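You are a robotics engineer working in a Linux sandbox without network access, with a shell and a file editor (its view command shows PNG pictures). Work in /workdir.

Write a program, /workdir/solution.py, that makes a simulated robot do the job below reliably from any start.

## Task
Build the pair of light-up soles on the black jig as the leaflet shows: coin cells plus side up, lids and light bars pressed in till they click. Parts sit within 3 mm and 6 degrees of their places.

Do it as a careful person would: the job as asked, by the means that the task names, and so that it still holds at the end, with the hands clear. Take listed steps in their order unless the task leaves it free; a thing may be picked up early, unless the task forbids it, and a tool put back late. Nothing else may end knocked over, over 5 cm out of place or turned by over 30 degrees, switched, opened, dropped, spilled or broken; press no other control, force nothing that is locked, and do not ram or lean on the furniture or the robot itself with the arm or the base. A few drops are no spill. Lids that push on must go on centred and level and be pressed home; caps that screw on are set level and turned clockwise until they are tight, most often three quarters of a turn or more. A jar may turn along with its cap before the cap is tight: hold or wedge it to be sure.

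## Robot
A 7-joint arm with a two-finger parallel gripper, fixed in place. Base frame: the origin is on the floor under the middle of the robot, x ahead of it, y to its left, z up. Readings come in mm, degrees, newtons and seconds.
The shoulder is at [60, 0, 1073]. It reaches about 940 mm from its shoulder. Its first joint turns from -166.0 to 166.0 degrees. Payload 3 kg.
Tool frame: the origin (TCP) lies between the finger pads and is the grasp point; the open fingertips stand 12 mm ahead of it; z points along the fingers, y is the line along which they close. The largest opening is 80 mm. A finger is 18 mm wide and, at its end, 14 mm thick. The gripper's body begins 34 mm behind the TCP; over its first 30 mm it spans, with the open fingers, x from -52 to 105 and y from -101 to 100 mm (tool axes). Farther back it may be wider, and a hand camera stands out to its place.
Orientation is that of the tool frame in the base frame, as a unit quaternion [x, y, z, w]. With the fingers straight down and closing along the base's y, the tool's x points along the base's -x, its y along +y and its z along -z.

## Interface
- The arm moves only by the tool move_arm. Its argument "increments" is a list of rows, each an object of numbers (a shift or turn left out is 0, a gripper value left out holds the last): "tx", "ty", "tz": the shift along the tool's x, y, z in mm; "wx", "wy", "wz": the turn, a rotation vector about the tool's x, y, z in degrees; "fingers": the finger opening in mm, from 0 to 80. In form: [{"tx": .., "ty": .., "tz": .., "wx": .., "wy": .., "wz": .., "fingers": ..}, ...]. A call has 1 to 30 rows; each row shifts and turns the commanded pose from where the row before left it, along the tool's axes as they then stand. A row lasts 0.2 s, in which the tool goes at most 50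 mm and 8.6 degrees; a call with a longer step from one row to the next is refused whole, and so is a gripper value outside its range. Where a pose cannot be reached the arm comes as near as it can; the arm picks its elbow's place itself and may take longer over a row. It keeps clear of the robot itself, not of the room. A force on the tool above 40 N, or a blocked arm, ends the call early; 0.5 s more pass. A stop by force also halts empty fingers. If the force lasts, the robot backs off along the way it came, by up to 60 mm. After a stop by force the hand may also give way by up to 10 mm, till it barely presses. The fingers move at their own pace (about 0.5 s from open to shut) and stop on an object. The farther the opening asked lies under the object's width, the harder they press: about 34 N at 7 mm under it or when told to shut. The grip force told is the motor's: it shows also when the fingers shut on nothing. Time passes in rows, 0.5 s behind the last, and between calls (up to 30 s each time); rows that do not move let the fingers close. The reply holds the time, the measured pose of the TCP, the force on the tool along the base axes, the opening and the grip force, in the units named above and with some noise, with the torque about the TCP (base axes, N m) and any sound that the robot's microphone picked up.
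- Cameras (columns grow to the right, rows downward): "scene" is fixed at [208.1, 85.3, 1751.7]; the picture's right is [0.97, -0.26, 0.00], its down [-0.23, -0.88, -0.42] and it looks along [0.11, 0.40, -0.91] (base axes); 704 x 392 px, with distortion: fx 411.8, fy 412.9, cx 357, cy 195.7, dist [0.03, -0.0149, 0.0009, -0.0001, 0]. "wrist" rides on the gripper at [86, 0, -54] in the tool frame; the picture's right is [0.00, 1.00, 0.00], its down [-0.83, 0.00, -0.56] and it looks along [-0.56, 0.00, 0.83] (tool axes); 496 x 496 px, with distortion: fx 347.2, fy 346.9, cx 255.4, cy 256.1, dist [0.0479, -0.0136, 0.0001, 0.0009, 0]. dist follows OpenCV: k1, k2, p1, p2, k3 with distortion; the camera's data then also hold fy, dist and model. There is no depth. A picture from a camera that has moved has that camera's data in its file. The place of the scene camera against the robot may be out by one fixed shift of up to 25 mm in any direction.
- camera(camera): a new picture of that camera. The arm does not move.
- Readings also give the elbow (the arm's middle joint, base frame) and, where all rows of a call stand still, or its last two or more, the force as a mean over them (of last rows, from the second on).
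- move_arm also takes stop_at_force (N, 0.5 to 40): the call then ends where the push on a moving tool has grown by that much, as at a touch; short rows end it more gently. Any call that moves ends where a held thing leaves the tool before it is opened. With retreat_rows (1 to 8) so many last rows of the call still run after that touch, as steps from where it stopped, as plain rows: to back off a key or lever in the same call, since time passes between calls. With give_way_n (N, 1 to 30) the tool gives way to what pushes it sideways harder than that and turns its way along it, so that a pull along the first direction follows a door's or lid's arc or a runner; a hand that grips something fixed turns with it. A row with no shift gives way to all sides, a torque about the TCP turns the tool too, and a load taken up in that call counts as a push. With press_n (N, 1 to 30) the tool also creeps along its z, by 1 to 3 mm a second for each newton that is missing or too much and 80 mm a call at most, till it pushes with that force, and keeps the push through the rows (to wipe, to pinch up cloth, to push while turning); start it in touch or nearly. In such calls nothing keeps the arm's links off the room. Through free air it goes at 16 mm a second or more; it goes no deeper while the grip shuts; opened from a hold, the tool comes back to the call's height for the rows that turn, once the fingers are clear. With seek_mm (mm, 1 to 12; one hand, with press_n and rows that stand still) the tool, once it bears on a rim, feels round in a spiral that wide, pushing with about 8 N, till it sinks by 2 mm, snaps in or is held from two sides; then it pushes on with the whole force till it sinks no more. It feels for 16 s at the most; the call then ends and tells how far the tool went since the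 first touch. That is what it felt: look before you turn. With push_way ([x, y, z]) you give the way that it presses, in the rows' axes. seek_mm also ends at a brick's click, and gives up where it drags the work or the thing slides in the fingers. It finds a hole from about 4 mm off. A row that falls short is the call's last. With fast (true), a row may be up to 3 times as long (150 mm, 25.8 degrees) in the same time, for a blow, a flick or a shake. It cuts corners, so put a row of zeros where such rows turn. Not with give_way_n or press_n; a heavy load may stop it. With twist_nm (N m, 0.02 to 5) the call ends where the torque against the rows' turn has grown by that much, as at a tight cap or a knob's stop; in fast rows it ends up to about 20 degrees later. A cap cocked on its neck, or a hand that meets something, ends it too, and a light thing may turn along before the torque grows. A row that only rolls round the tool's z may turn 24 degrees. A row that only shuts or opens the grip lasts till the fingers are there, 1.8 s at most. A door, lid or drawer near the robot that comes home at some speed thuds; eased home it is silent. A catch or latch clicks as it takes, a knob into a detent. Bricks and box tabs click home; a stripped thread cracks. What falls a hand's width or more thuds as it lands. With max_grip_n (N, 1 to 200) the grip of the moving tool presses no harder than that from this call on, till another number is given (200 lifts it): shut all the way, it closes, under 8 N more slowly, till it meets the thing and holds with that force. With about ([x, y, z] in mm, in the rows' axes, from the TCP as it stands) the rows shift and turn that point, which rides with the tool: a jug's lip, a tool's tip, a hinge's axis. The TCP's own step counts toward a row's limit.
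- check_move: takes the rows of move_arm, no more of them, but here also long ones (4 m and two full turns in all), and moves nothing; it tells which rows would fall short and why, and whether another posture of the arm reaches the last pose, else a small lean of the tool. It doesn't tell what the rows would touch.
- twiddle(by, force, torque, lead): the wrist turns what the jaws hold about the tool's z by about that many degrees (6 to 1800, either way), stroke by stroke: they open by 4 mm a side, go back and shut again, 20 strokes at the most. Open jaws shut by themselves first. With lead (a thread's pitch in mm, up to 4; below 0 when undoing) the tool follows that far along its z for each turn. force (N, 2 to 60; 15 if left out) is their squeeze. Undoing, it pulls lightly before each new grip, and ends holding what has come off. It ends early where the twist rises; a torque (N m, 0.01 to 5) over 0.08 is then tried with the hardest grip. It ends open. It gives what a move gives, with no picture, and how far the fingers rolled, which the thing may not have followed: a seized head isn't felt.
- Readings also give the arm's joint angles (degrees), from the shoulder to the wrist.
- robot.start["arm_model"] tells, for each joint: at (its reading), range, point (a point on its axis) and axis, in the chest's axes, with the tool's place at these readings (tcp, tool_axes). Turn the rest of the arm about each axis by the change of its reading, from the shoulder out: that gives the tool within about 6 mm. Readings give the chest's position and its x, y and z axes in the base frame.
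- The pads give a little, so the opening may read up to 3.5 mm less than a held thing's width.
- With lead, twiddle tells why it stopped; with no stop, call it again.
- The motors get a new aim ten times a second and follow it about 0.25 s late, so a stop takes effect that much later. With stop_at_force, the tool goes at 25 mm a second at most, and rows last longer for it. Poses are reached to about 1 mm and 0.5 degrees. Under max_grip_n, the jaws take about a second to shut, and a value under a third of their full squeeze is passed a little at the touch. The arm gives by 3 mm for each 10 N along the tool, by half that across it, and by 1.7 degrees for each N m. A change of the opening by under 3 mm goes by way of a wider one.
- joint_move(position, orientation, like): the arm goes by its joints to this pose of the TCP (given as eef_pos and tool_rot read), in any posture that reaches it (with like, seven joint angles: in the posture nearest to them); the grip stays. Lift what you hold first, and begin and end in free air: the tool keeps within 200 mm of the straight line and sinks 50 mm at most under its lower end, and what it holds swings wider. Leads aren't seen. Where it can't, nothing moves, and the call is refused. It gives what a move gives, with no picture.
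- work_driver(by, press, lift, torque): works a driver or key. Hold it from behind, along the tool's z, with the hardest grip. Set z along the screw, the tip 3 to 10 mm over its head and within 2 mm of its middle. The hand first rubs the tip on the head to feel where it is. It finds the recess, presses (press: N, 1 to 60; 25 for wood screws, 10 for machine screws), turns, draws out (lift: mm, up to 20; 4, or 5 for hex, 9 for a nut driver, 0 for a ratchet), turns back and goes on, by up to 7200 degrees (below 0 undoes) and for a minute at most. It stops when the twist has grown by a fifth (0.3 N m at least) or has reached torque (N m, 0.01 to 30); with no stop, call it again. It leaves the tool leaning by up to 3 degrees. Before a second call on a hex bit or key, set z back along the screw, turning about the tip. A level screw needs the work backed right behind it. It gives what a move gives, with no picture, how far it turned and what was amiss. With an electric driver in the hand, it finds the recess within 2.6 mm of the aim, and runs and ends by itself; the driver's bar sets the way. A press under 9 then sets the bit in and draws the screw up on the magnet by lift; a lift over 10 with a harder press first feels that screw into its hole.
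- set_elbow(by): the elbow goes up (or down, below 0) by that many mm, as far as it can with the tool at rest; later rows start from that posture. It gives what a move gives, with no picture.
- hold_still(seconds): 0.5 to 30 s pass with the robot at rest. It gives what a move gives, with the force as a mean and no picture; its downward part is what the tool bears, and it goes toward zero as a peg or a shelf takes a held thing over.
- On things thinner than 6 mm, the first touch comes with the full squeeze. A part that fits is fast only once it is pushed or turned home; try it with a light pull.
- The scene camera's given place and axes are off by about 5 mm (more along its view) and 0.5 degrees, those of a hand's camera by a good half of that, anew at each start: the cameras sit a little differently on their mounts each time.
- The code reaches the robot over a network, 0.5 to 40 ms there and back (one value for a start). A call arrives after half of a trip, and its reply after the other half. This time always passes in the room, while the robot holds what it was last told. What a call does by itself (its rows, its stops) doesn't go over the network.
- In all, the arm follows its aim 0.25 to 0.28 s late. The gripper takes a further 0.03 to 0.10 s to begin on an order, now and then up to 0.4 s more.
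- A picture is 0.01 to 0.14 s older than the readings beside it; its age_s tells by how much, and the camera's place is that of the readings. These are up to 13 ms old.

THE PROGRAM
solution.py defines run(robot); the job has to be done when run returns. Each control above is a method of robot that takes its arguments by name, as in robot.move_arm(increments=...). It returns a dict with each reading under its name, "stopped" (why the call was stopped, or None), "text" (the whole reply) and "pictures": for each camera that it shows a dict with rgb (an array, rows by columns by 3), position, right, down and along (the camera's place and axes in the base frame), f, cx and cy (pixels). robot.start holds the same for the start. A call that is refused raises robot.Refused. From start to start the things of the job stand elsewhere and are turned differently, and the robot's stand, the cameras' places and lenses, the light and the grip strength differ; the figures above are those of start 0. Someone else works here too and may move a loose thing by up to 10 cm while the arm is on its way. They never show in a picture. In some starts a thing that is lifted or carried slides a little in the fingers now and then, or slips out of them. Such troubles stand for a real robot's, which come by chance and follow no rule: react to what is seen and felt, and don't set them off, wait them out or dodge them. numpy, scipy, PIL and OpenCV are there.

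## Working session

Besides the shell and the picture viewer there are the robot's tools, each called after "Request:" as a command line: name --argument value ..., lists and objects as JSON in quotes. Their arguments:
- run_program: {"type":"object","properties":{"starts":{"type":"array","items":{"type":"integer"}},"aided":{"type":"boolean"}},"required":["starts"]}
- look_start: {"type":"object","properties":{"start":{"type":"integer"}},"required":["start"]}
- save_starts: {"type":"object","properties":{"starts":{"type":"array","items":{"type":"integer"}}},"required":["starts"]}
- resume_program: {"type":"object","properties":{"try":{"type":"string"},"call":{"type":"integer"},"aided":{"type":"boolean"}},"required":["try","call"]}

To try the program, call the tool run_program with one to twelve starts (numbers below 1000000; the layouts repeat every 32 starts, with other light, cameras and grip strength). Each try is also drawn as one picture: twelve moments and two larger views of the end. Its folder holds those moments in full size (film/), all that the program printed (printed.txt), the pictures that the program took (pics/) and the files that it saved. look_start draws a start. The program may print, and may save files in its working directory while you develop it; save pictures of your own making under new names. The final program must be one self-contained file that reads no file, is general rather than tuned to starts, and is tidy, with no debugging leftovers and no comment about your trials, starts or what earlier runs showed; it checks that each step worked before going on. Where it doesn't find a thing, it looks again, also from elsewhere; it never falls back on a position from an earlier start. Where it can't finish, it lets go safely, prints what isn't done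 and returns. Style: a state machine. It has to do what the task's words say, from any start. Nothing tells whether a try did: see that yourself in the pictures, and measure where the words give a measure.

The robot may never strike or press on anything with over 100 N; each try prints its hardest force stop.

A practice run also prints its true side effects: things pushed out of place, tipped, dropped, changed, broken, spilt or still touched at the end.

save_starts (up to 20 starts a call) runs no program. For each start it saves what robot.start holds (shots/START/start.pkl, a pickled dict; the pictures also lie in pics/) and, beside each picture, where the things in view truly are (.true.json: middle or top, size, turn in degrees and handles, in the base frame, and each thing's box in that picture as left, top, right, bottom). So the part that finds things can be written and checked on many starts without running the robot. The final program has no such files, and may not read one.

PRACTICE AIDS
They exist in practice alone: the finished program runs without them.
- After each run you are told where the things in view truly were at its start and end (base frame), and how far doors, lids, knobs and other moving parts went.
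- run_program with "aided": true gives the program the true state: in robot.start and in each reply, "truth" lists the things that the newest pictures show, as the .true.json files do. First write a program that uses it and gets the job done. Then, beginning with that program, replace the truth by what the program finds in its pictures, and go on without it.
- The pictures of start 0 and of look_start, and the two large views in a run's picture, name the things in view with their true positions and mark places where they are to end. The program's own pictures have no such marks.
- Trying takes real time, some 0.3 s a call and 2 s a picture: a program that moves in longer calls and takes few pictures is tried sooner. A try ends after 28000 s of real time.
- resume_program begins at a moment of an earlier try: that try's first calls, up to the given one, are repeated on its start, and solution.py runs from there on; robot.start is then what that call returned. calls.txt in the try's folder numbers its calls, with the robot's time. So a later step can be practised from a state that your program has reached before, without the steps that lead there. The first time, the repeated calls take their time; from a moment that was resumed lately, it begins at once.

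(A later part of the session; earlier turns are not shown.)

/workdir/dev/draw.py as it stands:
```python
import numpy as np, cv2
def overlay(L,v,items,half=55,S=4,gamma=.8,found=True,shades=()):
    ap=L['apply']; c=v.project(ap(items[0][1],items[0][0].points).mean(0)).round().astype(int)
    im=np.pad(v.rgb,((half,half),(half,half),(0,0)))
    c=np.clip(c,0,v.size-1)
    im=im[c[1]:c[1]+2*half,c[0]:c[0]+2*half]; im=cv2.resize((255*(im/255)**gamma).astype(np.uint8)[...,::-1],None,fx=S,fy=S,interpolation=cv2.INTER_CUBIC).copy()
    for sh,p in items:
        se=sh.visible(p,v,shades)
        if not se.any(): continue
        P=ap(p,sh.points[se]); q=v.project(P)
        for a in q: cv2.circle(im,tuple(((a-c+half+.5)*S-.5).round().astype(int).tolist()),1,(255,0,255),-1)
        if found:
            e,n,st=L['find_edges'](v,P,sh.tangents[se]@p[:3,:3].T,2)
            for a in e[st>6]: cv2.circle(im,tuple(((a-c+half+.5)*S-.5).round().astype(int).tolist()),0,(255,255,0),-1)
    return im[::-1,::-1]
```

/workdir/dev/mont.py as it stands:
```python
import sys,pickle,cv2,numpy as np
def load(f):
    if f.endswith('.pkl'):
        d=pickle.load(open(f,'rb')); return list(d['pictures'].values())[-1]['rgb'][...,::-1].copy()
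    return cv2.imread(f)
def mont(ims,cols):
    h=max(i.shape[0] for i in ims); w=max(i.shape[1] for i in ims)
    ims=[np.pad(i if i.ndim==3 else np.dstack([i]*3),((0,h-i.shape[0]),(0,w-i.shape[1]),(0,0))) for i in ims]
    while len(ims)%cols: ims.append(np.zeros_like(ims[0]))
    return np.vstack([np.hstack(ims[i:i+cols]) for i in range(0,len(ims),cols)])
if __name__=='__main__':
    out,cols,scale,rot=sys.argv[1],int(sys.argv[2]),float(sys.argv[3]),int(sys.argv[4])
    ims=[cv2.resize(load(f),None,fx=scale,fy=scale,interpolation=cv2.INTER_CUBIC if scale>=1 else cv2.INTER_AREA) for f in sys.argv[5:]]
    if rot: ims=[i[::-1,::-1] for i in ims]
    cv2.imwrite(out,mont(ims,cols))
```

View /workdir/pics/a.png

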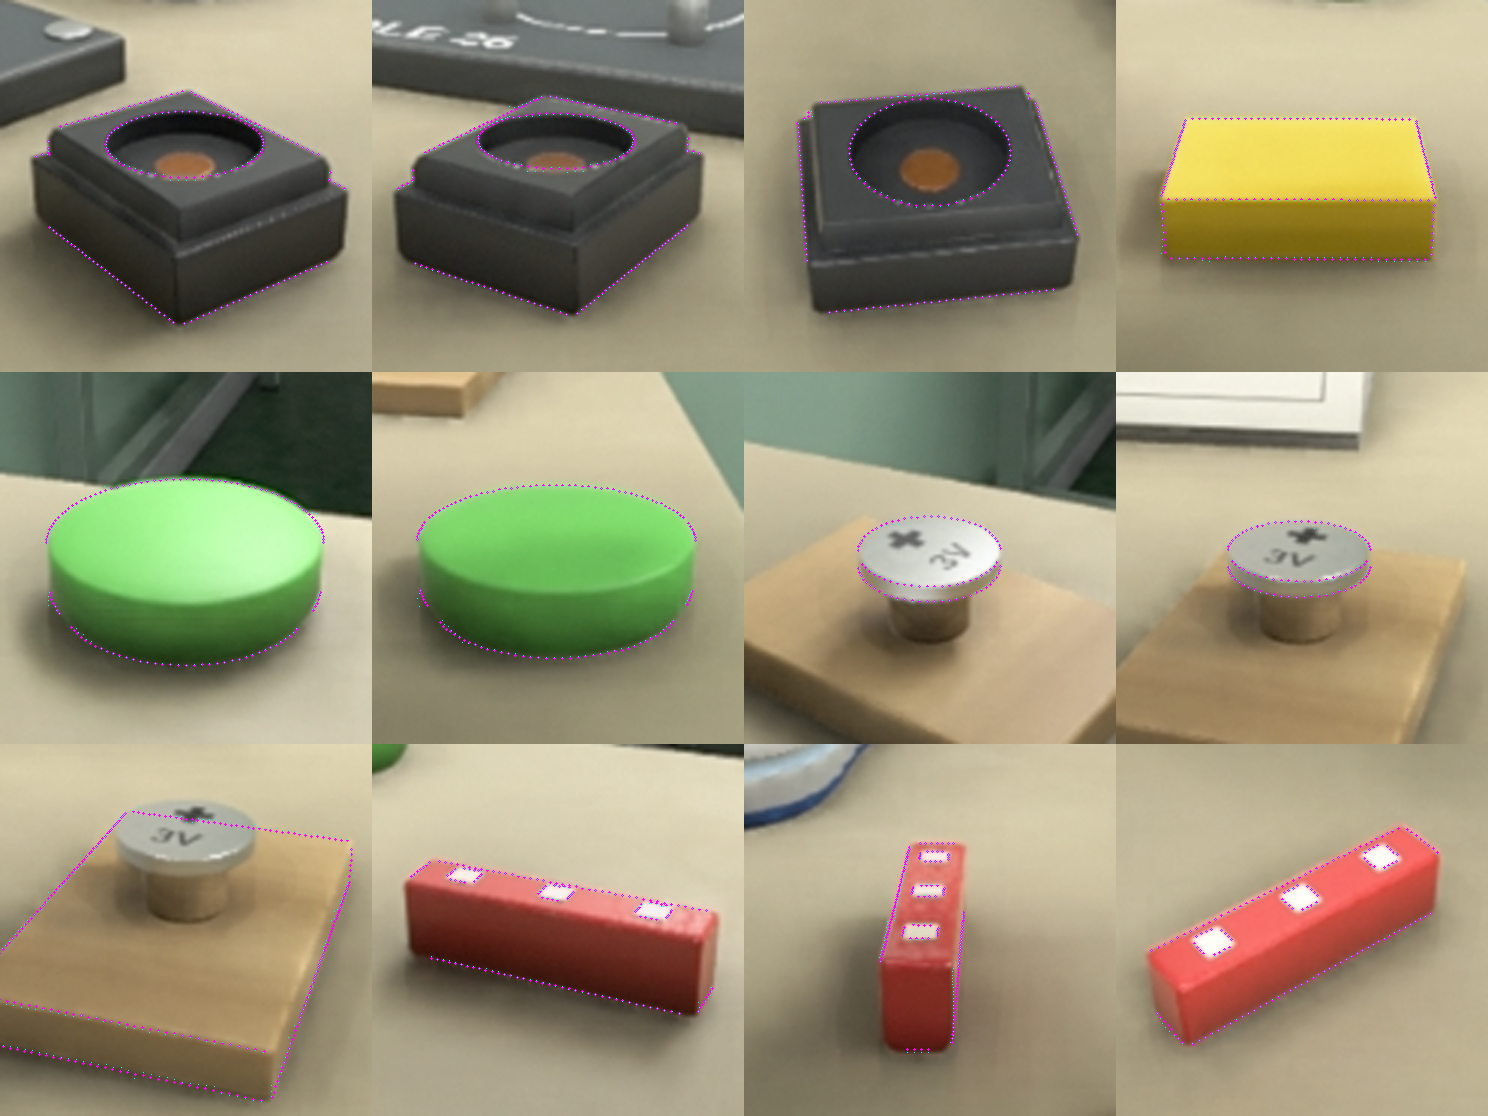

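```bash
cd /workdir && ls && ls src dev runs && cat src/a_geom.py src/b_shapes.py src/b_zkit.py
```

```text
dev
pics
runs
shots
solution.py
src
start0
dev:
ba_jig.py
base.py
dims.py
draw.py
jig_ba.pkl
lib.py
mont.py
rec.py
t_jig.py
vis0.py
x1.py
x2.py
x3.py
x_survey.py

runs:
003_start0
004_start0
005_start0
006_start0
006_start12
006_start8
007_start12
008_start12
009_start12
009_start18
010_start12
011_start0

src:
a_geom.py
b_shapes.py
b_zkit.py
c_view.py
d_jig.py
e_arm.py
import cv2
import numpy as np
from scipy.interpolate import CubicSpline
from scipy.ndimage import gaussian_filter1d
from scipy.optimize import least_squares
from scipy.spatial.transform import Rotation

# ---------------------------------------------------------------- geometry
# Lengths are in mm, angles in degrees; a pose is a 4 x 4 matrix.

UP = np.array([0.0, 0.0, 1.0])


def frame(place=(0, 0, 0), turn=(0, 0, 0)):
    """The pose with this origin and rotation vector."""
    pose = np.eye(4)
    pose[:3, :3] = cv2.Rodrigues(np.radians(np.asarray(turn, float)))[0]
    pose[:3, 3] = place
    return pose


def level(place, yaw=0.0):
    return frame(place, (0, 0, yaw))


def inverse(pose):
    return np.linalg.inv(pose)


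def apply(pose, points):
    return np.asarray(points, float) @ pose[:3, :3].T + pose[:3, 3]


def shifted(pose, by):
    return frame(by) @ pose


def at_height(pose, z):
    return shifted(pose, (0, 0, z - pose[2, 3]))


def turn_of(pose):
    return Rotation.from_matrix(pose[:3, :3]).as_rotvec(degrees=True)


def yaw_of(pose):
    return np.degrees(np.arctan2(-pose[0, 1], pose[1, 1]))


def tilt_of(pose):
    return np.degrees(np.arccos(np.clip(pose[2, 2], -1, 1)))


def wrap(angle, period=360.0):
    return (angle + period / 2) % period - period / 2


def unit(vectors):
    return vectors / (np.linalg.norm(vectors, axis=-1, keepdims=True) + 1e-12)


def gap(a, b):
    """The level distance between the origins of two poses."""
    return float(np.hypot(*(a[:2, 3] - b[:2, 3])))


def lifted(points, z):
    points = np.asarray(points, float)
    return np.concatenate([points, np.full(points.shape[:-1] + (1,), float(z))], -1)


def behind_box(eye, points, low, high):
    """Which of the points a box hides from the eye."""
    way = points - eye
    way = np.where(abs(way) < 1e-9, 1e-9, way)
    a, b = (np.asarray(low) - eye) / way, (np.asarray(high) - eye) / way
    enter, leave = np.minimum(a, b).max(-1), np.maximum(a, b).min(-1)
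    return (enter < leave) & (enter < 1) & (leave > 0)


# ---------------------------------------------------------------- shapes


def rectangle(width, length, middle=(0, 0), step=1.0, corner=1.0):
    """Points and anticlockwise tangents along a rectangle, short of its corners."""
    corners = np.array([(-1, -1), (1, -1), (1, 1), (-1, 1)]) * (width / 2, length / 2) + middle
    points, tangents = [], []
    for a, b in zip(corners, np.roll(corners, -1, 0)):
        side, way = np.linalg.norm(b - a), unit(b - a)
        for s in np.linspace(corner, side - corner, max(3, int(side / step))):
            points.append(a + s * way)
            tangents.append(way)
    return np.array(points), np.array(tangents)


def circle(diameter, middle=(0, 0), step=1.0):
    angle = np.linspace(0, 2 * np.pi, int(np.pi * diameter / step), endpoint=False)
    out = np.c_[np.cos(angle), np.sin(angle)]
    return out * diameter / 2 + middle, out[:, ::-1] * (-1, 1)


def smooth_loop(knots, count):
    curve = CubicSpline(np.arange(len(knots) + 1), np.vstack([knots, knots[:1]]), bc_type="periodic")
    at = np.linspace(0, len(knots), count, endpoint=False)
    return curve(at), unit(curve(at, 1))


class Shape:
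    """A part's edges as points, each with its tangent and the normals of the two faces there."""

    def __init__(self):
        self.points, self.tangents, self.face_a, self.face_b = (np.zeros((0, 3)) for _ in range(4))
        self.crisp = np.zeros(0, bool)
        self.solids = []

    def _add(self, points, tangents, face_a, face_b, crisp):
        for name, rows in zip(("points", "tangents", "face_a", "face_b"), (points, tangents, face_a, face_b)):
            setattr(self, name, np.vstack([getattr(self, name), np.broadcast_to(rows, points.shape)]))
        self.crisp = np.r_[self.crisp, np.full(len(points), crisp)]
        return self

    def mark(self, loop, z):
        """A print or a pocket's rim on a face that looks up."""
        return self._add(lifted(loop[0], z), lifted(loop[1], 0), UP, UP, True)

    def loft(self, loop_at, profile, crisp=()):
        """A body with this profile of (inset, height), from its foot up.

        The rims whose numbers are in crisp also show inside the body's outline.
        """
        steps = np.vstack([(-1, 0), unit(np.diff(np.array(profile, float), axis=0)), (1, 0)])
        for number, (inset, z) in enumerate(profile):
            points, tangents = loop_at(inset)
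            out = np.cross(lifted(tangents, 0), UP)
            below, above = (out * rise + UP * run for run, rise in steps[number:number + 2])
            self._add(lifted(points, z), lifted(tangents, 0), below, above, number in crisp)
        return self

    def disc(self, diameter, profile, crisp=()):
        return self.loft(lambda inset: circle(diameter - 2 * inset), profile, crisp)

    def block(self, width, length, profile, crisp=(), blunt=0.1):
        self.loft(lambda inset: rectangle(width - 2 * inset, length - 2 * inset), profile, crisp)
        full = [z for inset, z in profile if inset == 0]
        heights = np.arange(min(full) + 0.7, max(full) - 0.6, 1.0)
        for sx in (-1, 1):
            for sy in (-1, 1):
                corner = (sx * (width / 2 - blunt), sy * (length / 2 - blunt), 0)
                self._add(heights[:, None] * UP + corner, UP, (sx, 0, 0), (0, sy, 0), False)
        self.solids.append((np.array([-width / 2, -length / 2, min(full)]) + 0.25,
                            np.array([width / 2, length / 2, max(full)]) - 0.25))
        return self

    def visible(self, pose, view, shades=()):
        """Edges that show clearly: those of the outline, and crisp ones between two well-seen faces."""
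        eye = apply(inverse(pose), view.eye)
        to_eye = unit(eye - self.points)
        a, b = (self.face_a * to_eye).sum(1), (self.face_b * to_eye).sum(1)
        seen = (np.maximum(a, b) > 0) & ((np.minimum(a, b) <= 0) | (self.crisp & (np.minimum(a, b) > 0.25)))
        for low, high in self.solids:
            seen &= ~behind_box(eye, self.points, low, high)
            seen &= self.crisp | ~behind_box(eye, self.points - 60 * to_eye, low, high)
        points = apply(pose, self.points)
        for where, low, high in shades:
            to_box = inverse(where)
            seen &= ~behind_box(apply(to_box, view.eye), apply(to_box, points), low, high)
        return seen & view.sees(points)


# ---------------------------------------------------------------- the kit
# A part's frame lies in the middle of its foot, y along its length (a sole's toe is ahead).
# The jig's frame lies in the middle of its top face.

JIG_SIDE, JIG_THICK = 222.0, 10.0
SOLE_SEAT = 51.4
RIGHT_OUTLINE = np.array([
    (-1.90, -88.94), (6.60, -88.13), (14.46, -85.23), (20.83, -79.31), (25.14, -70.66),
    (27.18, -59.29), (27.41, -45.64), (27.39, -31.57), (27.95, -17.86), (29.96, -4.20),
    (32.50, 9.65), (34.83, 23.51), (35.53, 36.54), (34.15, 48.65), (30.94, 60.42), (25.65, 71.72),
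    (17.48, 81.38), (6.80, 87.01), (-4.13, 88.95), (-14.22, 87.39), (-23.06, 81.64),
    (-29.67, 72.14), (-33.45, 60.61), (-35.19, 48.53), (-35.33, 36.49), (-33.55, 23.68),
    (-30.52, 9.88), (-27.84, -4.03), (-26.74, -17.83), (-26.89, -31.57), (-27.41, -45.67),
    (-27.43, -59.24), (-25.85, -70.39), (-22.20, -78.62), (-16.80, -84.30), (-9.93, -87.46)])


def sole_outline(side, count=120):
    """side: -1 for the left sole, 1 for the right one."""
    return smooth_loop((RIGHT_OUTLINE * (side, 1))[::side], count)


OUTLINES = (np.vstack([sole_outline(side)[0] + (side * SOLE_SEAT, 0) for side in (-1, 1)]),
            np.vstack([sole_outline(side)[1] for side in (-1, 1)]))
# Strokes of the letters L and R and of the caption, with their widths.
JIG_PRINT = [([(-58, 10), (-58, -11), (-43, -11)], 5),
             ([(42, -11), (42, 10), (57, 9), (57, 1), (50, -1), (59, -11)], 5),
             ([(-41, -104), (41, -104)], 4)]
```

```bash
cd /workdir && cat src/c_view.py src/d_jig.py
```

```text
# ---------------------------------------------------------------- pictures


def camera_pose(picture):
    u, _, vt = np.linalg.svd(np.array([picture[k] for k in ("right", "down", "along")], float).T)
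    pose = frame(picture["position"])
    pose[:3, :3] = u @ vt
    return pose


class View:
    """A picture with its camera; for the hand camera also the tool's pose and opening."""

    def __init__(self, picture, tool=None, opening=None):
        self.rgb = np.asarray(picture["rgb"], np.float32)
        self.told = camera_pose(picture)
        self.pose = self.told
        self.focal = np.array([picture["f"], picture.get("fy", picture["f"])], float)
        self.middle = np.array([picture["cx"], picture["cy"]], float)
        self.dist = np.array(picture.get("dist", np.zeros(5)), float)
        self.size = np.array(self.rgb.shape[1::-1])
        self.tool, self.opening = tool, opening

    @property
    def eye(self):
        return self.pose[:3, 3]

    def project(self, points):
        q = (points - self.eye) @ self.pose[:3, :3]
        depth = np.maximum(q[..., 2], 1e-3)
        x, y = np.clip(q[..., 0] / depth, -1.5, 1.5), np.clip(q[..., 1] / depth, -1.5, 1.5)
        k1, k2, p1, p2, k3 = self.dist
        r = x * x + y * y
        s = np.minimum(r, 2.0)
        gain = 1 + s * (k1 + s * (k2 + s * k3))
        u = x * gain + 2 * p1 * x * y + p2 * (r + 2 * x * x)
        v = y * gain + 2 * p2 * x * y + p1 * (r + 2 * y * y)
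        return np.stack([u, v], -1) * self.focal + self.middle

    def on_plane(self, pixels, z):
        """Where the rays through these pixels meet the level plane at height z."""
        matrix = np.diag([*self.focal, 1.0])
        matrix[:2, 2] = self.middle
        flat = cv2.undistortPoints(np.asarray(pixels, float).reshape(-1, 1, 2), matrix, self.dist)
        rays = lifted(flat[:, 0], 1) @ self.pose[:3, :3].T
        return self.eye + rays * ((z - self.eye[2]) / np.minimum(rays[:, 2:], -1e-3))

    def sees(self, points, border=4):
        """Which points lie in the picture and not behind a finger."""
        pixels = self.project(points)
        seen = ((pixels > border) & (pixels < self.size - 1 - border)).all(-1)
        if self.tool is not None:
            to_tool = inverse(self.tool)
            eye, local = apply(to_tool, self.eye), apply(to_tool, points)
            out = np.array([0, self.opening / 2, 0])
            for mirror in ((1, 1, 1), (1, -1, 1)):
                for low, high in FINGER_SHADE:
                    seen &= ~behind_box(eye * mirror, local * mirror, low + out, high + out)
        return seen

    def colours(self, pixels, image=None):
        grid = np.asarray(pixels, np.float32)
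        rows = grid if grid.ndim == 3 else grid[None]
        got = cv2.remap(self.rgb if image is None else image, rows, None, cv2.INTER_LINEAR,
                        borderMode=cv2.BORDER_REPLICATE)
        return got if grid.ndim == 3 else got[0]

    def across(self, points, tangents, reach):
        """Colour profiles across lines: their middles, normals, offsets in pixels, colours."""
        pixels = self.project(points)
        normals = unit(self.project(points + 0.1 * tangents) - pixels)[:, ::-1] * (1, -1)
        offsets = np.arange(-reach, reach + 0.01, PROFILE_STEP)
        return pixels, normals, offsets, self.colours(pixels[:, None] + normals[:, None] * offsets[:, None])


PROFILE_STEP = 0.25
FINGER_SHADE = [((-12, -2, -10), (12, 18, 14)), ((-14, 0, -25), (14, 30, -4)), ((-16, 0, -45), (16, 50, -20))]


def peaks(response, offsets, reach):
    """For each row, the offset and height of the best peak within reach (height 0: none)."""
    inner = response[:, 1:-1]
    is_peak = (inner >= response[:, :-2]) & (inner > response[:, 2:]) & (abs(offsets[1:-1]) <= reach)
    best = (inner * is_peak * (1 - 0.5 * (offsets[1:-1] / reach) ** 2)).argmax(1)
    rows = np.arange(len(best))
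    a, b, c = response[rows, best], response[rows, best + 1], response[rows, best + 2]
    fine = np.clip(0.5 * (a - c) / np.minimum(a - 2 * b + c, -1e-9), -1, 1)
    return offsets[best + 1] + fine * PROFILE_STEP, b * is_peak[rows, best]


def find_edges(view, points, tangents, reach):
    """The picture's edges near these model edges: pixels, normals and steepness."""
    pixels, normals, offsets, profile = view.across(points, tangents, reach + 2.5)
    slope = gaussian_filter1d(profile, 0.6 / PROFILE_STEP, axis=1, order=1, mode="nearest") / PROFILE_STEP
    offset, strength = peaks(np.linalg.norm(slope, axis=2), offsets, reach)
    return pixels + normals * offset[:, None], normals, strength


EDGE_FLOOR = 6.0


def fit(shape, pose, views, slack, reaches=(6, 3, 2, 1.5), axes=None, shades=()):
    """Moves a shape until its edges lie on those of the pictures.

    slack: how far the pose may be out along and about the axes (the base's unless given).
    shades: (pose, low, high) of boxes that may hide it.
    Returns the pose and the share of its visible edges that the pictures bear out.
    """
    axes = np.eye(3) if axes is None else axes
    slack = np.asarray(slack, float)
    start, change, support = pose, np.zeros(6), 0.0
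    for reach in reaches:
        matches, count = [], 0
        for view in views:
            seen = shape.visible(pose, view, shades)
            count += seen.sum()
            if seen.any():
                pixels, normals, strength = find_edges(
                    view, apply(pose, shape.points[seen]), shape.tangents[seen] @ pose[:3, :3].T, reach)
                found = strength > EDGE_FLOOR
                trust = np.minimum(strength[found] / 25, 1) ** 2
                matches.append((view, shape.points[seen][found], pixels[found], normals[found], trust))
        if sum(len(m[1]) for m in matches) < 12:
            return pose, 0.0
        for scale in (reach / 2, reach / 3, reach / 4):
            rows, misses = [], []
            for view, local, pixels, normals, _ in matches:
                points = apply(pose, local)
                at = view.project(points)
                pull = np.stack([((view.project(points + 0.1 * e) - at) * normals).sum(1) * 10
                                 for e in np.eye(3)], 1)
                rows.append(np.c_[pull @ axes, np.radians(np.cross(points - pose[:3, 3], pull)) @ axes])
                misses.append(((pixels - at) * normals).sum(1))
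            rows, miss = np.vstack(rows) * slack, np.hstack(misses)
            weight = 2 * np.hstack([m[4] for m in matches]) / (1 + (miss / scale) ** 2)
            change += np.linalg.solve(rows.T * weight @ rows + np.eye(6), rows.T @ (weight * miss) - change)
            move = change * slack
            pose = frame(start[:3, 3] + axes @ move[:3], axes @ move[3:]) @ shifted(start, -start[:3, 3])
        support = (abs(miss) < 0.9).sum() / count
    return pose, support


# ---------------------------------------------------------------- the jig and the hand camera's mount


def plan_view(view, pose, half, scale):
    """A level square about a pose, seen from above (rows along y), and where it is in sight."""
    steps = np.arange(-half, half + 0.01, scale)
    points = apply(pose, lifted(np.stack(np.meshgrid(steps, steps), -1), 0))
    return view.colours(view.project(points)), view.sees(points, 1)


def jig_drawing(half, scale, yaw=0.0):
    """How bright the empty jig and the table round it look from above."""
    count = len(np.arange(-half, half + 0.01, scale))
    sheet = np.full((4 * count, 4 * count), 160, np.uint8)

    def dots(points):
        turned = apply(level((half, half, 0), yaw), lifted(points, 0))[:, :2]
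        return [np.round(turned * 4 / scale + 1.5).astype(np.int32)]

    cv2.fillPoly(sheet, dots(rectangle(JIG_SIDE, JIG_SIDE)[0]), 70)
    for line, width in [(OUTLINES[0][:120], 1.3), (OUTLINES[0][120:], 1.3)] + JIG_PRINT:
        cv2.polylines(sheet, dots(line), False, 220, max(1, round(width * 4 / scale)))
    return cv2.resize(sheet, (count, count), interpolation=cv2.INTER_AREA).astype(np.float32)


def fine_detail(image):
    return cv2.GaussianBlur(image, None, 1.0) - cv2.GaussianBlur(image, None, 3.0)


def find_jig(view, height):
    """The jig's rough pose in a picture and how well its print matches there (0 to 1)."""
    half, scale = 1000, 6.0
    colours, seen = plan_view(view, level((0, 0, height)), half, scale)
    grey = np.minimum(colours.mean(-1), 180)
    grey = np.where(seen, grey, 115).astype(np.float32)
    turns = np.arange(0, 90, 5)
    scores = np.array([cv2.matchTemplate(grey, jig_drawing(150, scale, yaw), cv2.TM_CCOEFF_NORMED)
                       for yaw in turns])
    best_score = scores.max(0) * seen[25:-25, 25:-25]
    print_ = fine_detail(jig_drawing(100, 2.0))
    best = (0.0, None)
    for _ in range(4):
        row, column = np.unravel_index(best_score.argmax(), best_score.shape)
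        cv2.circle(best_score, (int(column), int(row)), 9, 0, -1)
        place = (column * scale + 150 - half, row * scale + 150 - half, height)
        for yaw in turns[scores[:, row, column].argmax()] + np.add.outer((0, 90, 180, 270), (-6, -3, 0, 3, 6)).ravel():
            near = fine_detail(plan_view(view, level(place, yaw), 136, 2.0)[0].mean(-1))
            _, score, _, at = cv2.minMaxLoc(cv2.matchTemplate(near, print_, cv2.TM_CCOEFF_NORMED))
            if score > best[0]:
                best = (score, level(place, yaw) @ level((2 * at[0] - 36, 2 * at[1] - 36, 0)))
    return best[1], best[0]


def find_lines(view, jig, reach):
    """The printed outlines in a picture: their points in the jig's frame, pixels and normals."""
    local = lifted(OUTLINES[0], 0)
    points = apply(jig, local)
    pixels, normals, offsets, profile = view.across(points, lifted(OUTLINES[1], 0) @ jig[:3, :3].T, reach + 4)
    ridge = -gaussian_filter1d(profile.mean(2), 1 / PROFILE_STEP, axis=1, order=2, mode="nearest")
    offset, strength = peaks(ridge / PROFILE_STEP ** 2, offsets, reach)
    found = view.sees(points, 8) & (strength > max(4, 0.4 * np.median(strength)))
    return local[found], (pixels + normals * offset[:, None])[found], normals[found]


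def calibrate(views, jig):
    """From pictures of the empty jig: its pose, the camera's error on its mount, and the misfit (px)."""
    slack = np.r_[5, 5, 5, 1, 1, 1, 50, 50, 50, 20, np.tile([0.15] * 3 + [0.04] * 3, len(views))]
    values = np.zeros(len(slack))

    def set_up(x):
        x = x * slack
        for view, own in zip(views, x[10:].reshape(-1, 6) + x[:6]):
            view.pose = view.told @ frame(own[:3], own[3:])
        return jig @ level(x[6:9], x[9])

    def misses(x, lines):
        pose = set_up(x)
        return np.hstack([((view.project(apply(pose, local)) - pixels) * normals).sum(1)
                          for view, (local, pixels, normals) in zip(views, lines)])

    def cost(x, lines, scale):
        miss = misses(x, lines)
        return np.r_[np.sign(miss) * 0.5 * np.sqrt(np.log1p((miss / scale) ** 2)), x]

    for reach in (14, 7, 3, 2):
        pose = set_up(values)
        lines = [find_lines(view, pose, reach) for view in views]
        values = least_squares(cost, values, args=(lines, reach / 5), max_nfev=8).x
    miss = abs(misses(values, lines))
    misfit = np.median(miss) if len(miss) > 80 * len(views) else np.inf
    return set_up(values), frame(*(values * slack)[:6].reshape(2, 3)), misfit
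```

```bash
cd /workdir && cat src/e_arm.py dev/lib.py dev/rec.py dev/x_survey.py
```

```text
# ---------------------------------------------------------------- the arm

FINGERTIP = 12.0
TWIST_RANGE = (-100.0, 208.0)


def hand_pose(place, heading, pitch=0.0):
    """Fingers down, the camera looking toward heading; pitch swings the fingers that way."""
    return level(place, heading) @ frame(turn=(0, 180 - pitch, 0))


class Blocked(Exception):
    """A move through free air was stopped."""


class Arm:
    """Moves and pictures. aim is the pose that the tool scatters about, as judged from the readings."""

    def __init__(self, robot):
        self.robot = robot
        self.reading = robot.start
        self.sounds = []
        self.aim, self.samples = self.tool, 1
        model = robot.start["arm_model"]
        joints = np.array(model["point"], float)
        self.shoulder = np.array(robot.start["chest position"]) + joints[1]
        self.span = np.linalg.norm(joints[3] - joints[1]) + np.linalg.norm(joints[5] - joints[3])
        wrist = (joints[5] - model["tcp"]) @ self.tool[:3, :3]
        self.wrist_aside, self.wrist_back = np.hypot(*wrist[:2]), -wrist[2]
        self.pairs = [(self.tool, camera_pose(robot.start["pictures"]["wrist"]))]
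        self.mount_error = np.eye(4)
        self.learn_mount()

    @property
    def tool(self):
        return frame(self.reading["eef_pos"], Rotation.from_quat(self.reading["tool_rot"]).as_rotvec(degrees=True))

    @property
    def opening(self):
        return self.reading["opening"]

    @property
    def force(self):
        return np.array(self.reading["contact_force"], float)

    def learn_mount(self):
        """Splits the camera's told poses into a place on the tool and a fixed shift of the readings."""
        rows = np.vstack([np.c_[tool[:3, :3], np.eye(3)] for tool, _ in self.pairs] + [0.4 * np.eye(6)[3:]])
        sides = np.hstack([told[:3, 3] - tool[:3, 3] for tool, told in self.pairs] + [np.zeros(3)])
        place, self.reading_shift = np.linalg.lstsq(rows, sides, rcond=None)[0].reshape(2, 3)
        turns = Rotation.from_matrix([tool[:3, :3].T @ told[:3, :3] for tool, told in self.pairs])
        self.mount = frame(place, turns.mean().as_rotvec(degrees=True))

    def correct(self, view):
        told = shifted(view.told, -self.reading_shift)
        view.pose, view.tool = told @ self.mount_error, told @ inverse(self.mount)
        return view

    def look(self):
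        view = View(self.robot.camera(camera="wrist")["pictures"]["wrist"], opening=self.opening)
        self.pairs.append((self.tool, view.told))
        return self.correct(view)

    def overview(self):
        return View(self.robot.camera(camera="scene")["pictures"]["scene"])

    def bearing(self, place):
        return np.degrees(np.arctan2(place[1] - self.shoulder[1], place[0] - self.shoulder[0]))

    def twist(self, pose):
        """The hand's heading against the arm's, in the turn that the wrist can take."""
        middle = np.mean(TWIST_RANGE)
        return wrap(yaw_of(pose) - self.bearing(pose[:3, 3]) - middle) + middle

    def wrist(self, pose):
        axis = pose[:3, 2]
        back = pose[:3, 3] - self.wrist_back * axis
        inward = self.shoulder - back
        return back + self.wrist_aside * unit(inward - axis * (inward @ axis))

    def reaches(self, pose, spare=11.0):
        return (np.linalg.norm(self.wrist(pose) - self.shoulder) < self.span - spare
                and TWIST_RANGE[0] < self.twist(pose) < TWIST_RANGE[1])

    def view_pose(self, target, heading, slant, distance):
        """The tool's pose from which the camera faces a target, slant degrees off the vertical."""
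        along = self.mount[:3, 2]
        pose = hand_pose((0, 0, 0), heading, slant + np.degrees(np.arctan2(along[0], along[2])))
        return shifted(pose, target - apply(pose, self.mount[:3, 3] + distance * along))

    def arc(self, start, end, step=45.0):
        """Poses from start to end that swing round the shoulder and keep the wrist in its range."""
        ends = np.array([(self.bearing(p[:3, 3]), np.hypot(*(p[:2, 3] - self.shoulder[:2])), p[2, 3], self.twist(p))
                         for p in (start, end)])
        leans = [level((0, 0, 0), -yaw_of(p)) @ shifted(p, -p[:3, 3]) for p in (start, end)]
        lean = turn_of(inverse(leans[0]) @ leans[1])
        swing, out, up, twist = ends[1] - ends[0]
        length = np.linalg.norm([np.radians(swing) * ends[:, 1].max(), out, up])
        count = int(max(length / step, (abs(swing + twist) + np.linalg.norm(lean)) / 8.2)) + 1
        poses = []
        for share in np.linspace(0, 1, count + 1)[1:]:
            bearing, radius, z, twist = ends[0] + share * (ends[1] - ends[0])
            poses.append(level((*self.shoulder[:2], z), bearing) @ level((radius, 0, 0), twist)
                         @ leans[0] @ frame(turn=share * lean))
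        return poses

    @staticmethod
    def line(start, end, step=45.0):
        way, turn = end[:3, 3] - start[:3, 3], turn_of(inverse(start) @ end)
        count = int(max(np.linalg.norm(way) / step, np.linalg.norm(turn) / 8.2)) + 1
        return [shifted(start, share * way) @ frame(turn=share * turn) for share in np.linspace(0, 1, count + 1)[1:]]

    def send(self, rows, **options):
        """Runs rows; returns why they were stopped, or None."""
        for first in range(0, len(rows), 30):
            self.reading = self.robot.move_arm(increments=rows[first:first + 30], **options)
            self.sounds += [line for line in self.reading["text"].lower().splitlines() if "sound" in line]
            if self.reading["stopped"]:
                break
        return self.reading["stopped"]

    def follow(self, poses, fingers=None, rest=1, **options):
        """Takes the tool through these poses; returns why it was stopped, or None."""
        rows = []
        for before, after in zip([self.aim] + poses, poses):
            step = inverse(before) @ after
            rows.append(dict(zip(("tx", "ty", "tz", "wx", "wy", "wz"), map(float, [*step[:3, 3], *turn_of(step)]))))
        if fingers is not None:
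            rows[0]["fingers"] = float(fingers)
        stopped = self.send(rows + [{"tz": 0.0}] * rest, **options)
        steady = "give_way_n" in options and "press_n" not in options and not stopped
        self.samples = min(self.samples + 1, 3) if steady else 1
        miss = inverse(poses[-1]) @ self.tool
        self.aim = poses[-1] @ frame(miss[:3, 3] / self.samples, turn_of(miss) / self.samples)
        return stopped

    def move(self, pose, step=45.0, **options):
        return self.follow(self.line(self.aim, pose, step), **options)

    def ease(self, pose, step=6.0, give=12.0, **options):
        """A short, yielding move for work close to things."""
        return self.move(pose, step, rest=0, give_way_n=give, **options)

    def grip(self, opening, **options):
        self.send([{"fingers": float(opening)}, {"tz": 0.0}], **options)


import glob,pickle,sys,json,os,time
sys.path.insert(0,'/workdir/dev')
from mont import mont
from draw import overlay as _ov
for _f in sorted(glob.glob('/workdir/src/*.py')): exec(compile(open(_f).read(),_f,'exec'))
np.set_printoptions(suppress=True,linewidth=200,precision=2)
_G=globals()
def overlay(*a,**k): return _ov(_G,*a,**k)
def truth(i):
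    T={}
    for c in('scene','wrist'):
        for t in json.load(open(f'/workdir/shots/{i%32}/pics/000_{c}.true.json'))['things']: T[(t['name'],*t['centre'])]=t
    return list(T.values())
def rundir(r): return r if os.path.isdir(str(r)) else glob.glob(f'/workdir/runs/{int(r):03d}_*')[0]
def replies(r):
    out={}
    with open(rundir(r)+'/replies.pk','rb') as f:
        while True:
            try: n,k,kw,o=pickle.load(f)
            except Exception: break
            out[n]=(k,kw,o)
    return out
import pickle as _pk
class Rec:
    """dev wrapper: logs calls and saves pictures"""
    def __init__(s, r):
        s.r = r; s.start = r.start; s.Refused = r.Refused; s.n = 0; s.log = open('log.txt', 'w'); s.all = open('replies.pk', 'wb')
        _pk.dump((0, 'start', {}, r.start), s.all)
    def __getattr__(s, k):
        def f(**kw):
            out = getattr(s.r, k)(**kw); s.n += 1
            _pk.dump((s.n, k, kw, out), s.all); s.all.flush()
            if k != 'camera':
                t = ' | '.join(l for l in out['text'].splitlines() if not l.startswith(('chest', 'elbow', 'joints allow')))
                print(s.n, k, len(kw.get('increments', [])), {a: b for a, b in kw.items() if a != 'increments'}, t, file=s.log, flush=True)
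            else: print(s.n, 'camera', kw['camera'], file=s.log, flush=True)
            return out
        return f
def prep(robot):
    arm = Arm(robot)
    arm.move(at_height(arm.tool, 1090))
    found = [find_jig(View(p), 750) for p in robot.start['pictures'].values()]
    jig, s = max(found, key=lambda a: a[1])
    if s < .4:
        t = arm.aim; arm.follow(arm.arc(t, level(arm.shoulder, -55) @ level(-arm.shoulder) @ t)); jig, s = find_jig(arm.overview(), 750)
    def shot(target, rel, slant, dist):
        while True:
            p = arm.view_pose(target, arm.bearing(target) + rel, slant, dist)
            if arm.reaches(p, 20) or slant > 60: break
            slant += 3
        arm.follow(arm.arc(arm.aim, p), rest=1); return arm.look()
    v = shot(jig[:3, 3], 0, 25, 400); jig, s = find_jig(v, 750); c = jig[:3, 3]
    vs = [v] + [shot(c, *a) for a in [(0,10,250),(-85,34,220),(-40,50,190),(0,40,170),(45,50,190),(90,34,220),(160,30,240)]]
    arm.learn_mount()
    jig, arm.mount_error, mis = calibrate(vs, shifted(jig, arm.reading_shift)); jig = shifted(jig, -arm.reading_shift)
    print('jig', jig[:3, 3].round(2), round(yaw_of(jig), 2), 'err', arm.mount_error[:3, 3].round(2), turn_of(arm.mount_error).round(2), 'mis', round(mis, 3), 'mount', arm.mount[:3, 3].round(2), arm.reading_shift.round(2))
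    _pk.dump((jig, arm.mount, arm.mount_error, arm.reading_shift), open('cal.pk', 'wb'))
    return arm, jig, shot
```

```bash
cd /workdir && cat dev/x1.py dev/x3.py
```

```text
def run(robot):
    robot = Rec(robot); arm, jig, shot = prep(robot)
    shot(apply(jig, (0, 130, 0)), 0, 30, 430)
    for x, y in [(-300, 130), (-300, -140), (0, -160), (260, -140), (260, 130)]:
        shot(apply(jig, (x, y, 0)), 0, 15, 390)
    arm.overview()
    t = apply(jig, (0, 200, 70)); arm.follow(arm.arc(arm.tool, arm.view_pose(t, yaw_of(jig) + 90, 50, 330)), rest=1); arm.look()
    p = hand_pose(apply(jig, (0, -40, FINGERTIP + 6)), yaw_of(jig) + 90)
    arm.follow(arm.arc(arm.tool, shifted(p, (0, 0, 40))), fingers=0); arm.move(p); arm.look()
    arm.move(shifted(p, (0, 0, -10)), step=0.7, stop_at_force=2.0); print('touch', (arm.tool[2, 3] - jig[2, 3]).round(2), arm.force, (arm.look().tool[2,3]-jig[2,3]).round(2))
    arm.move(shifted(p, (0, 0, 60)))
def run(robot):
    robot = Rec(robot); arm, jig, shot = prep(robot)
    out = open('steps.txt', 'w'); np.set_printoptions(suppress=True, floatmode='fixed', precision=1)
    T = jig[2, 3] - 10; sh = np.array([-.35, -.87, 0])
    P = dict(sole=level((506.25, 325.71, T), -49.76) @ level((.4, .3, 0)), case=level((317.8, 288.2, T), 125.07 - 180), cell=level((606.75, 299.4, T + 17), -58), lid=level((426.26, 119.31, T), -142.85), red=level((431.26, 185.51, T), -47.18), pad=level((540.85, 194, T), -60))
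    P = {k: shifted(v, sh) for k, v in P.items()}
    for k in ('case', 'cell', 'lid', 'red', 'pad'):
        ns = []
        for rel, sl, d in ((-50, 62, 140), (20, 66, 140), (70, 45, 140), (-20, 20, 150)):
            shot(P[k][:3, 3] + (0, 0, 8), rel, sl, d); ns.append(robot.n)
        arm.move(shifted(arm.aim, (0, 0, 40)))
        print(k, 'views', ns, file=out)
    S = jig @ level((SOLE_SEAT, 0, 0))
    plan = [('sole', S, (0, -22, 10), 80, 18), ('case', S @ level((.1, -58.6, 11)), (0, 0, 6), 42, 14), ('cell', S @ level((.1, -58.6, 22.5)), (0, 0, 1), 34, 8),
            ('lid', S @ level((.1, -58.6, 22)), (0, 0, 2), 42, 9), ('red', S @ level((16.55, -6.7, 14)), (0, 0, 6), 20, 12), ('pad', S @ level((-1.4, 45.1, 16)), (0, 0, 5), 50, 10)]
    for k, goal, g, op, above in plan:
        G = hand_pose(np.array(g) + (0, 0, 12), 90)
        def rep(tag, ref): print(' ', tag, robot.n, (inverse(ref) @ arm.tool @ inverse(G))[:3, 3], arm.force, arm.opening, arm.reading['finger_force'], (arm.reading['stopped'] or '')[:30], arm.sounds, file=out, flush=True); arm.sounds = []
        print(k, file=out)
        a = P[k] @ G
        arm.follow(arm.arc(arm.aim, shifted(a, (0, 0, 45))), fingers=op); arm.look()
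        arm.ease(shifted(a, (0, 0, 20))); arm.ease(shifted(a, (0, 0, 5))); arm.ease(a); rep('at', P[k]); arm.look()
        arm.grip(0); rep('grip', P[k]); arm.look()
        arm.ease(at_height(a, T + 70)); rep('lift', P[k]); arm.look()
        b = goal @ G
        arm.follow(arm.arc(arm.aim, at_height(b, T + 70))); rep('carry', goal); arm.look()
        arm.ease(shifted(b, (0, 0, above + 4))); arm.ease(shifted(b, (0, 0, above))); rep('hover', goal); arm.look()
        arm.ease(shifted(b, (0, 0, -3)), step=1, give=2., stop_at_force=5.); rep('down', goal); arm.look()
        arm.grip(arm.opening + 8); arm.look()
        arm.ease(shifted(arm.aim, (0, 0, 18))); arm.look()
        if k != 'cell':
            arm.grip(0); arm.ease(shifted(arm.aim, (0, 0, -25)), step=1, stop_at_force=3.); rep('touch', goal)
            for f in ((8, 12, 16, 20, 25, 30) if k in ('lid', 'red') else (8,)):
                arm.follow([arm.aim] * 4, rest=0, press_n=float(f)); rep(f'press{f}', goal)
        arm.ease(at_height(b, T + 85)); arm.look()
```

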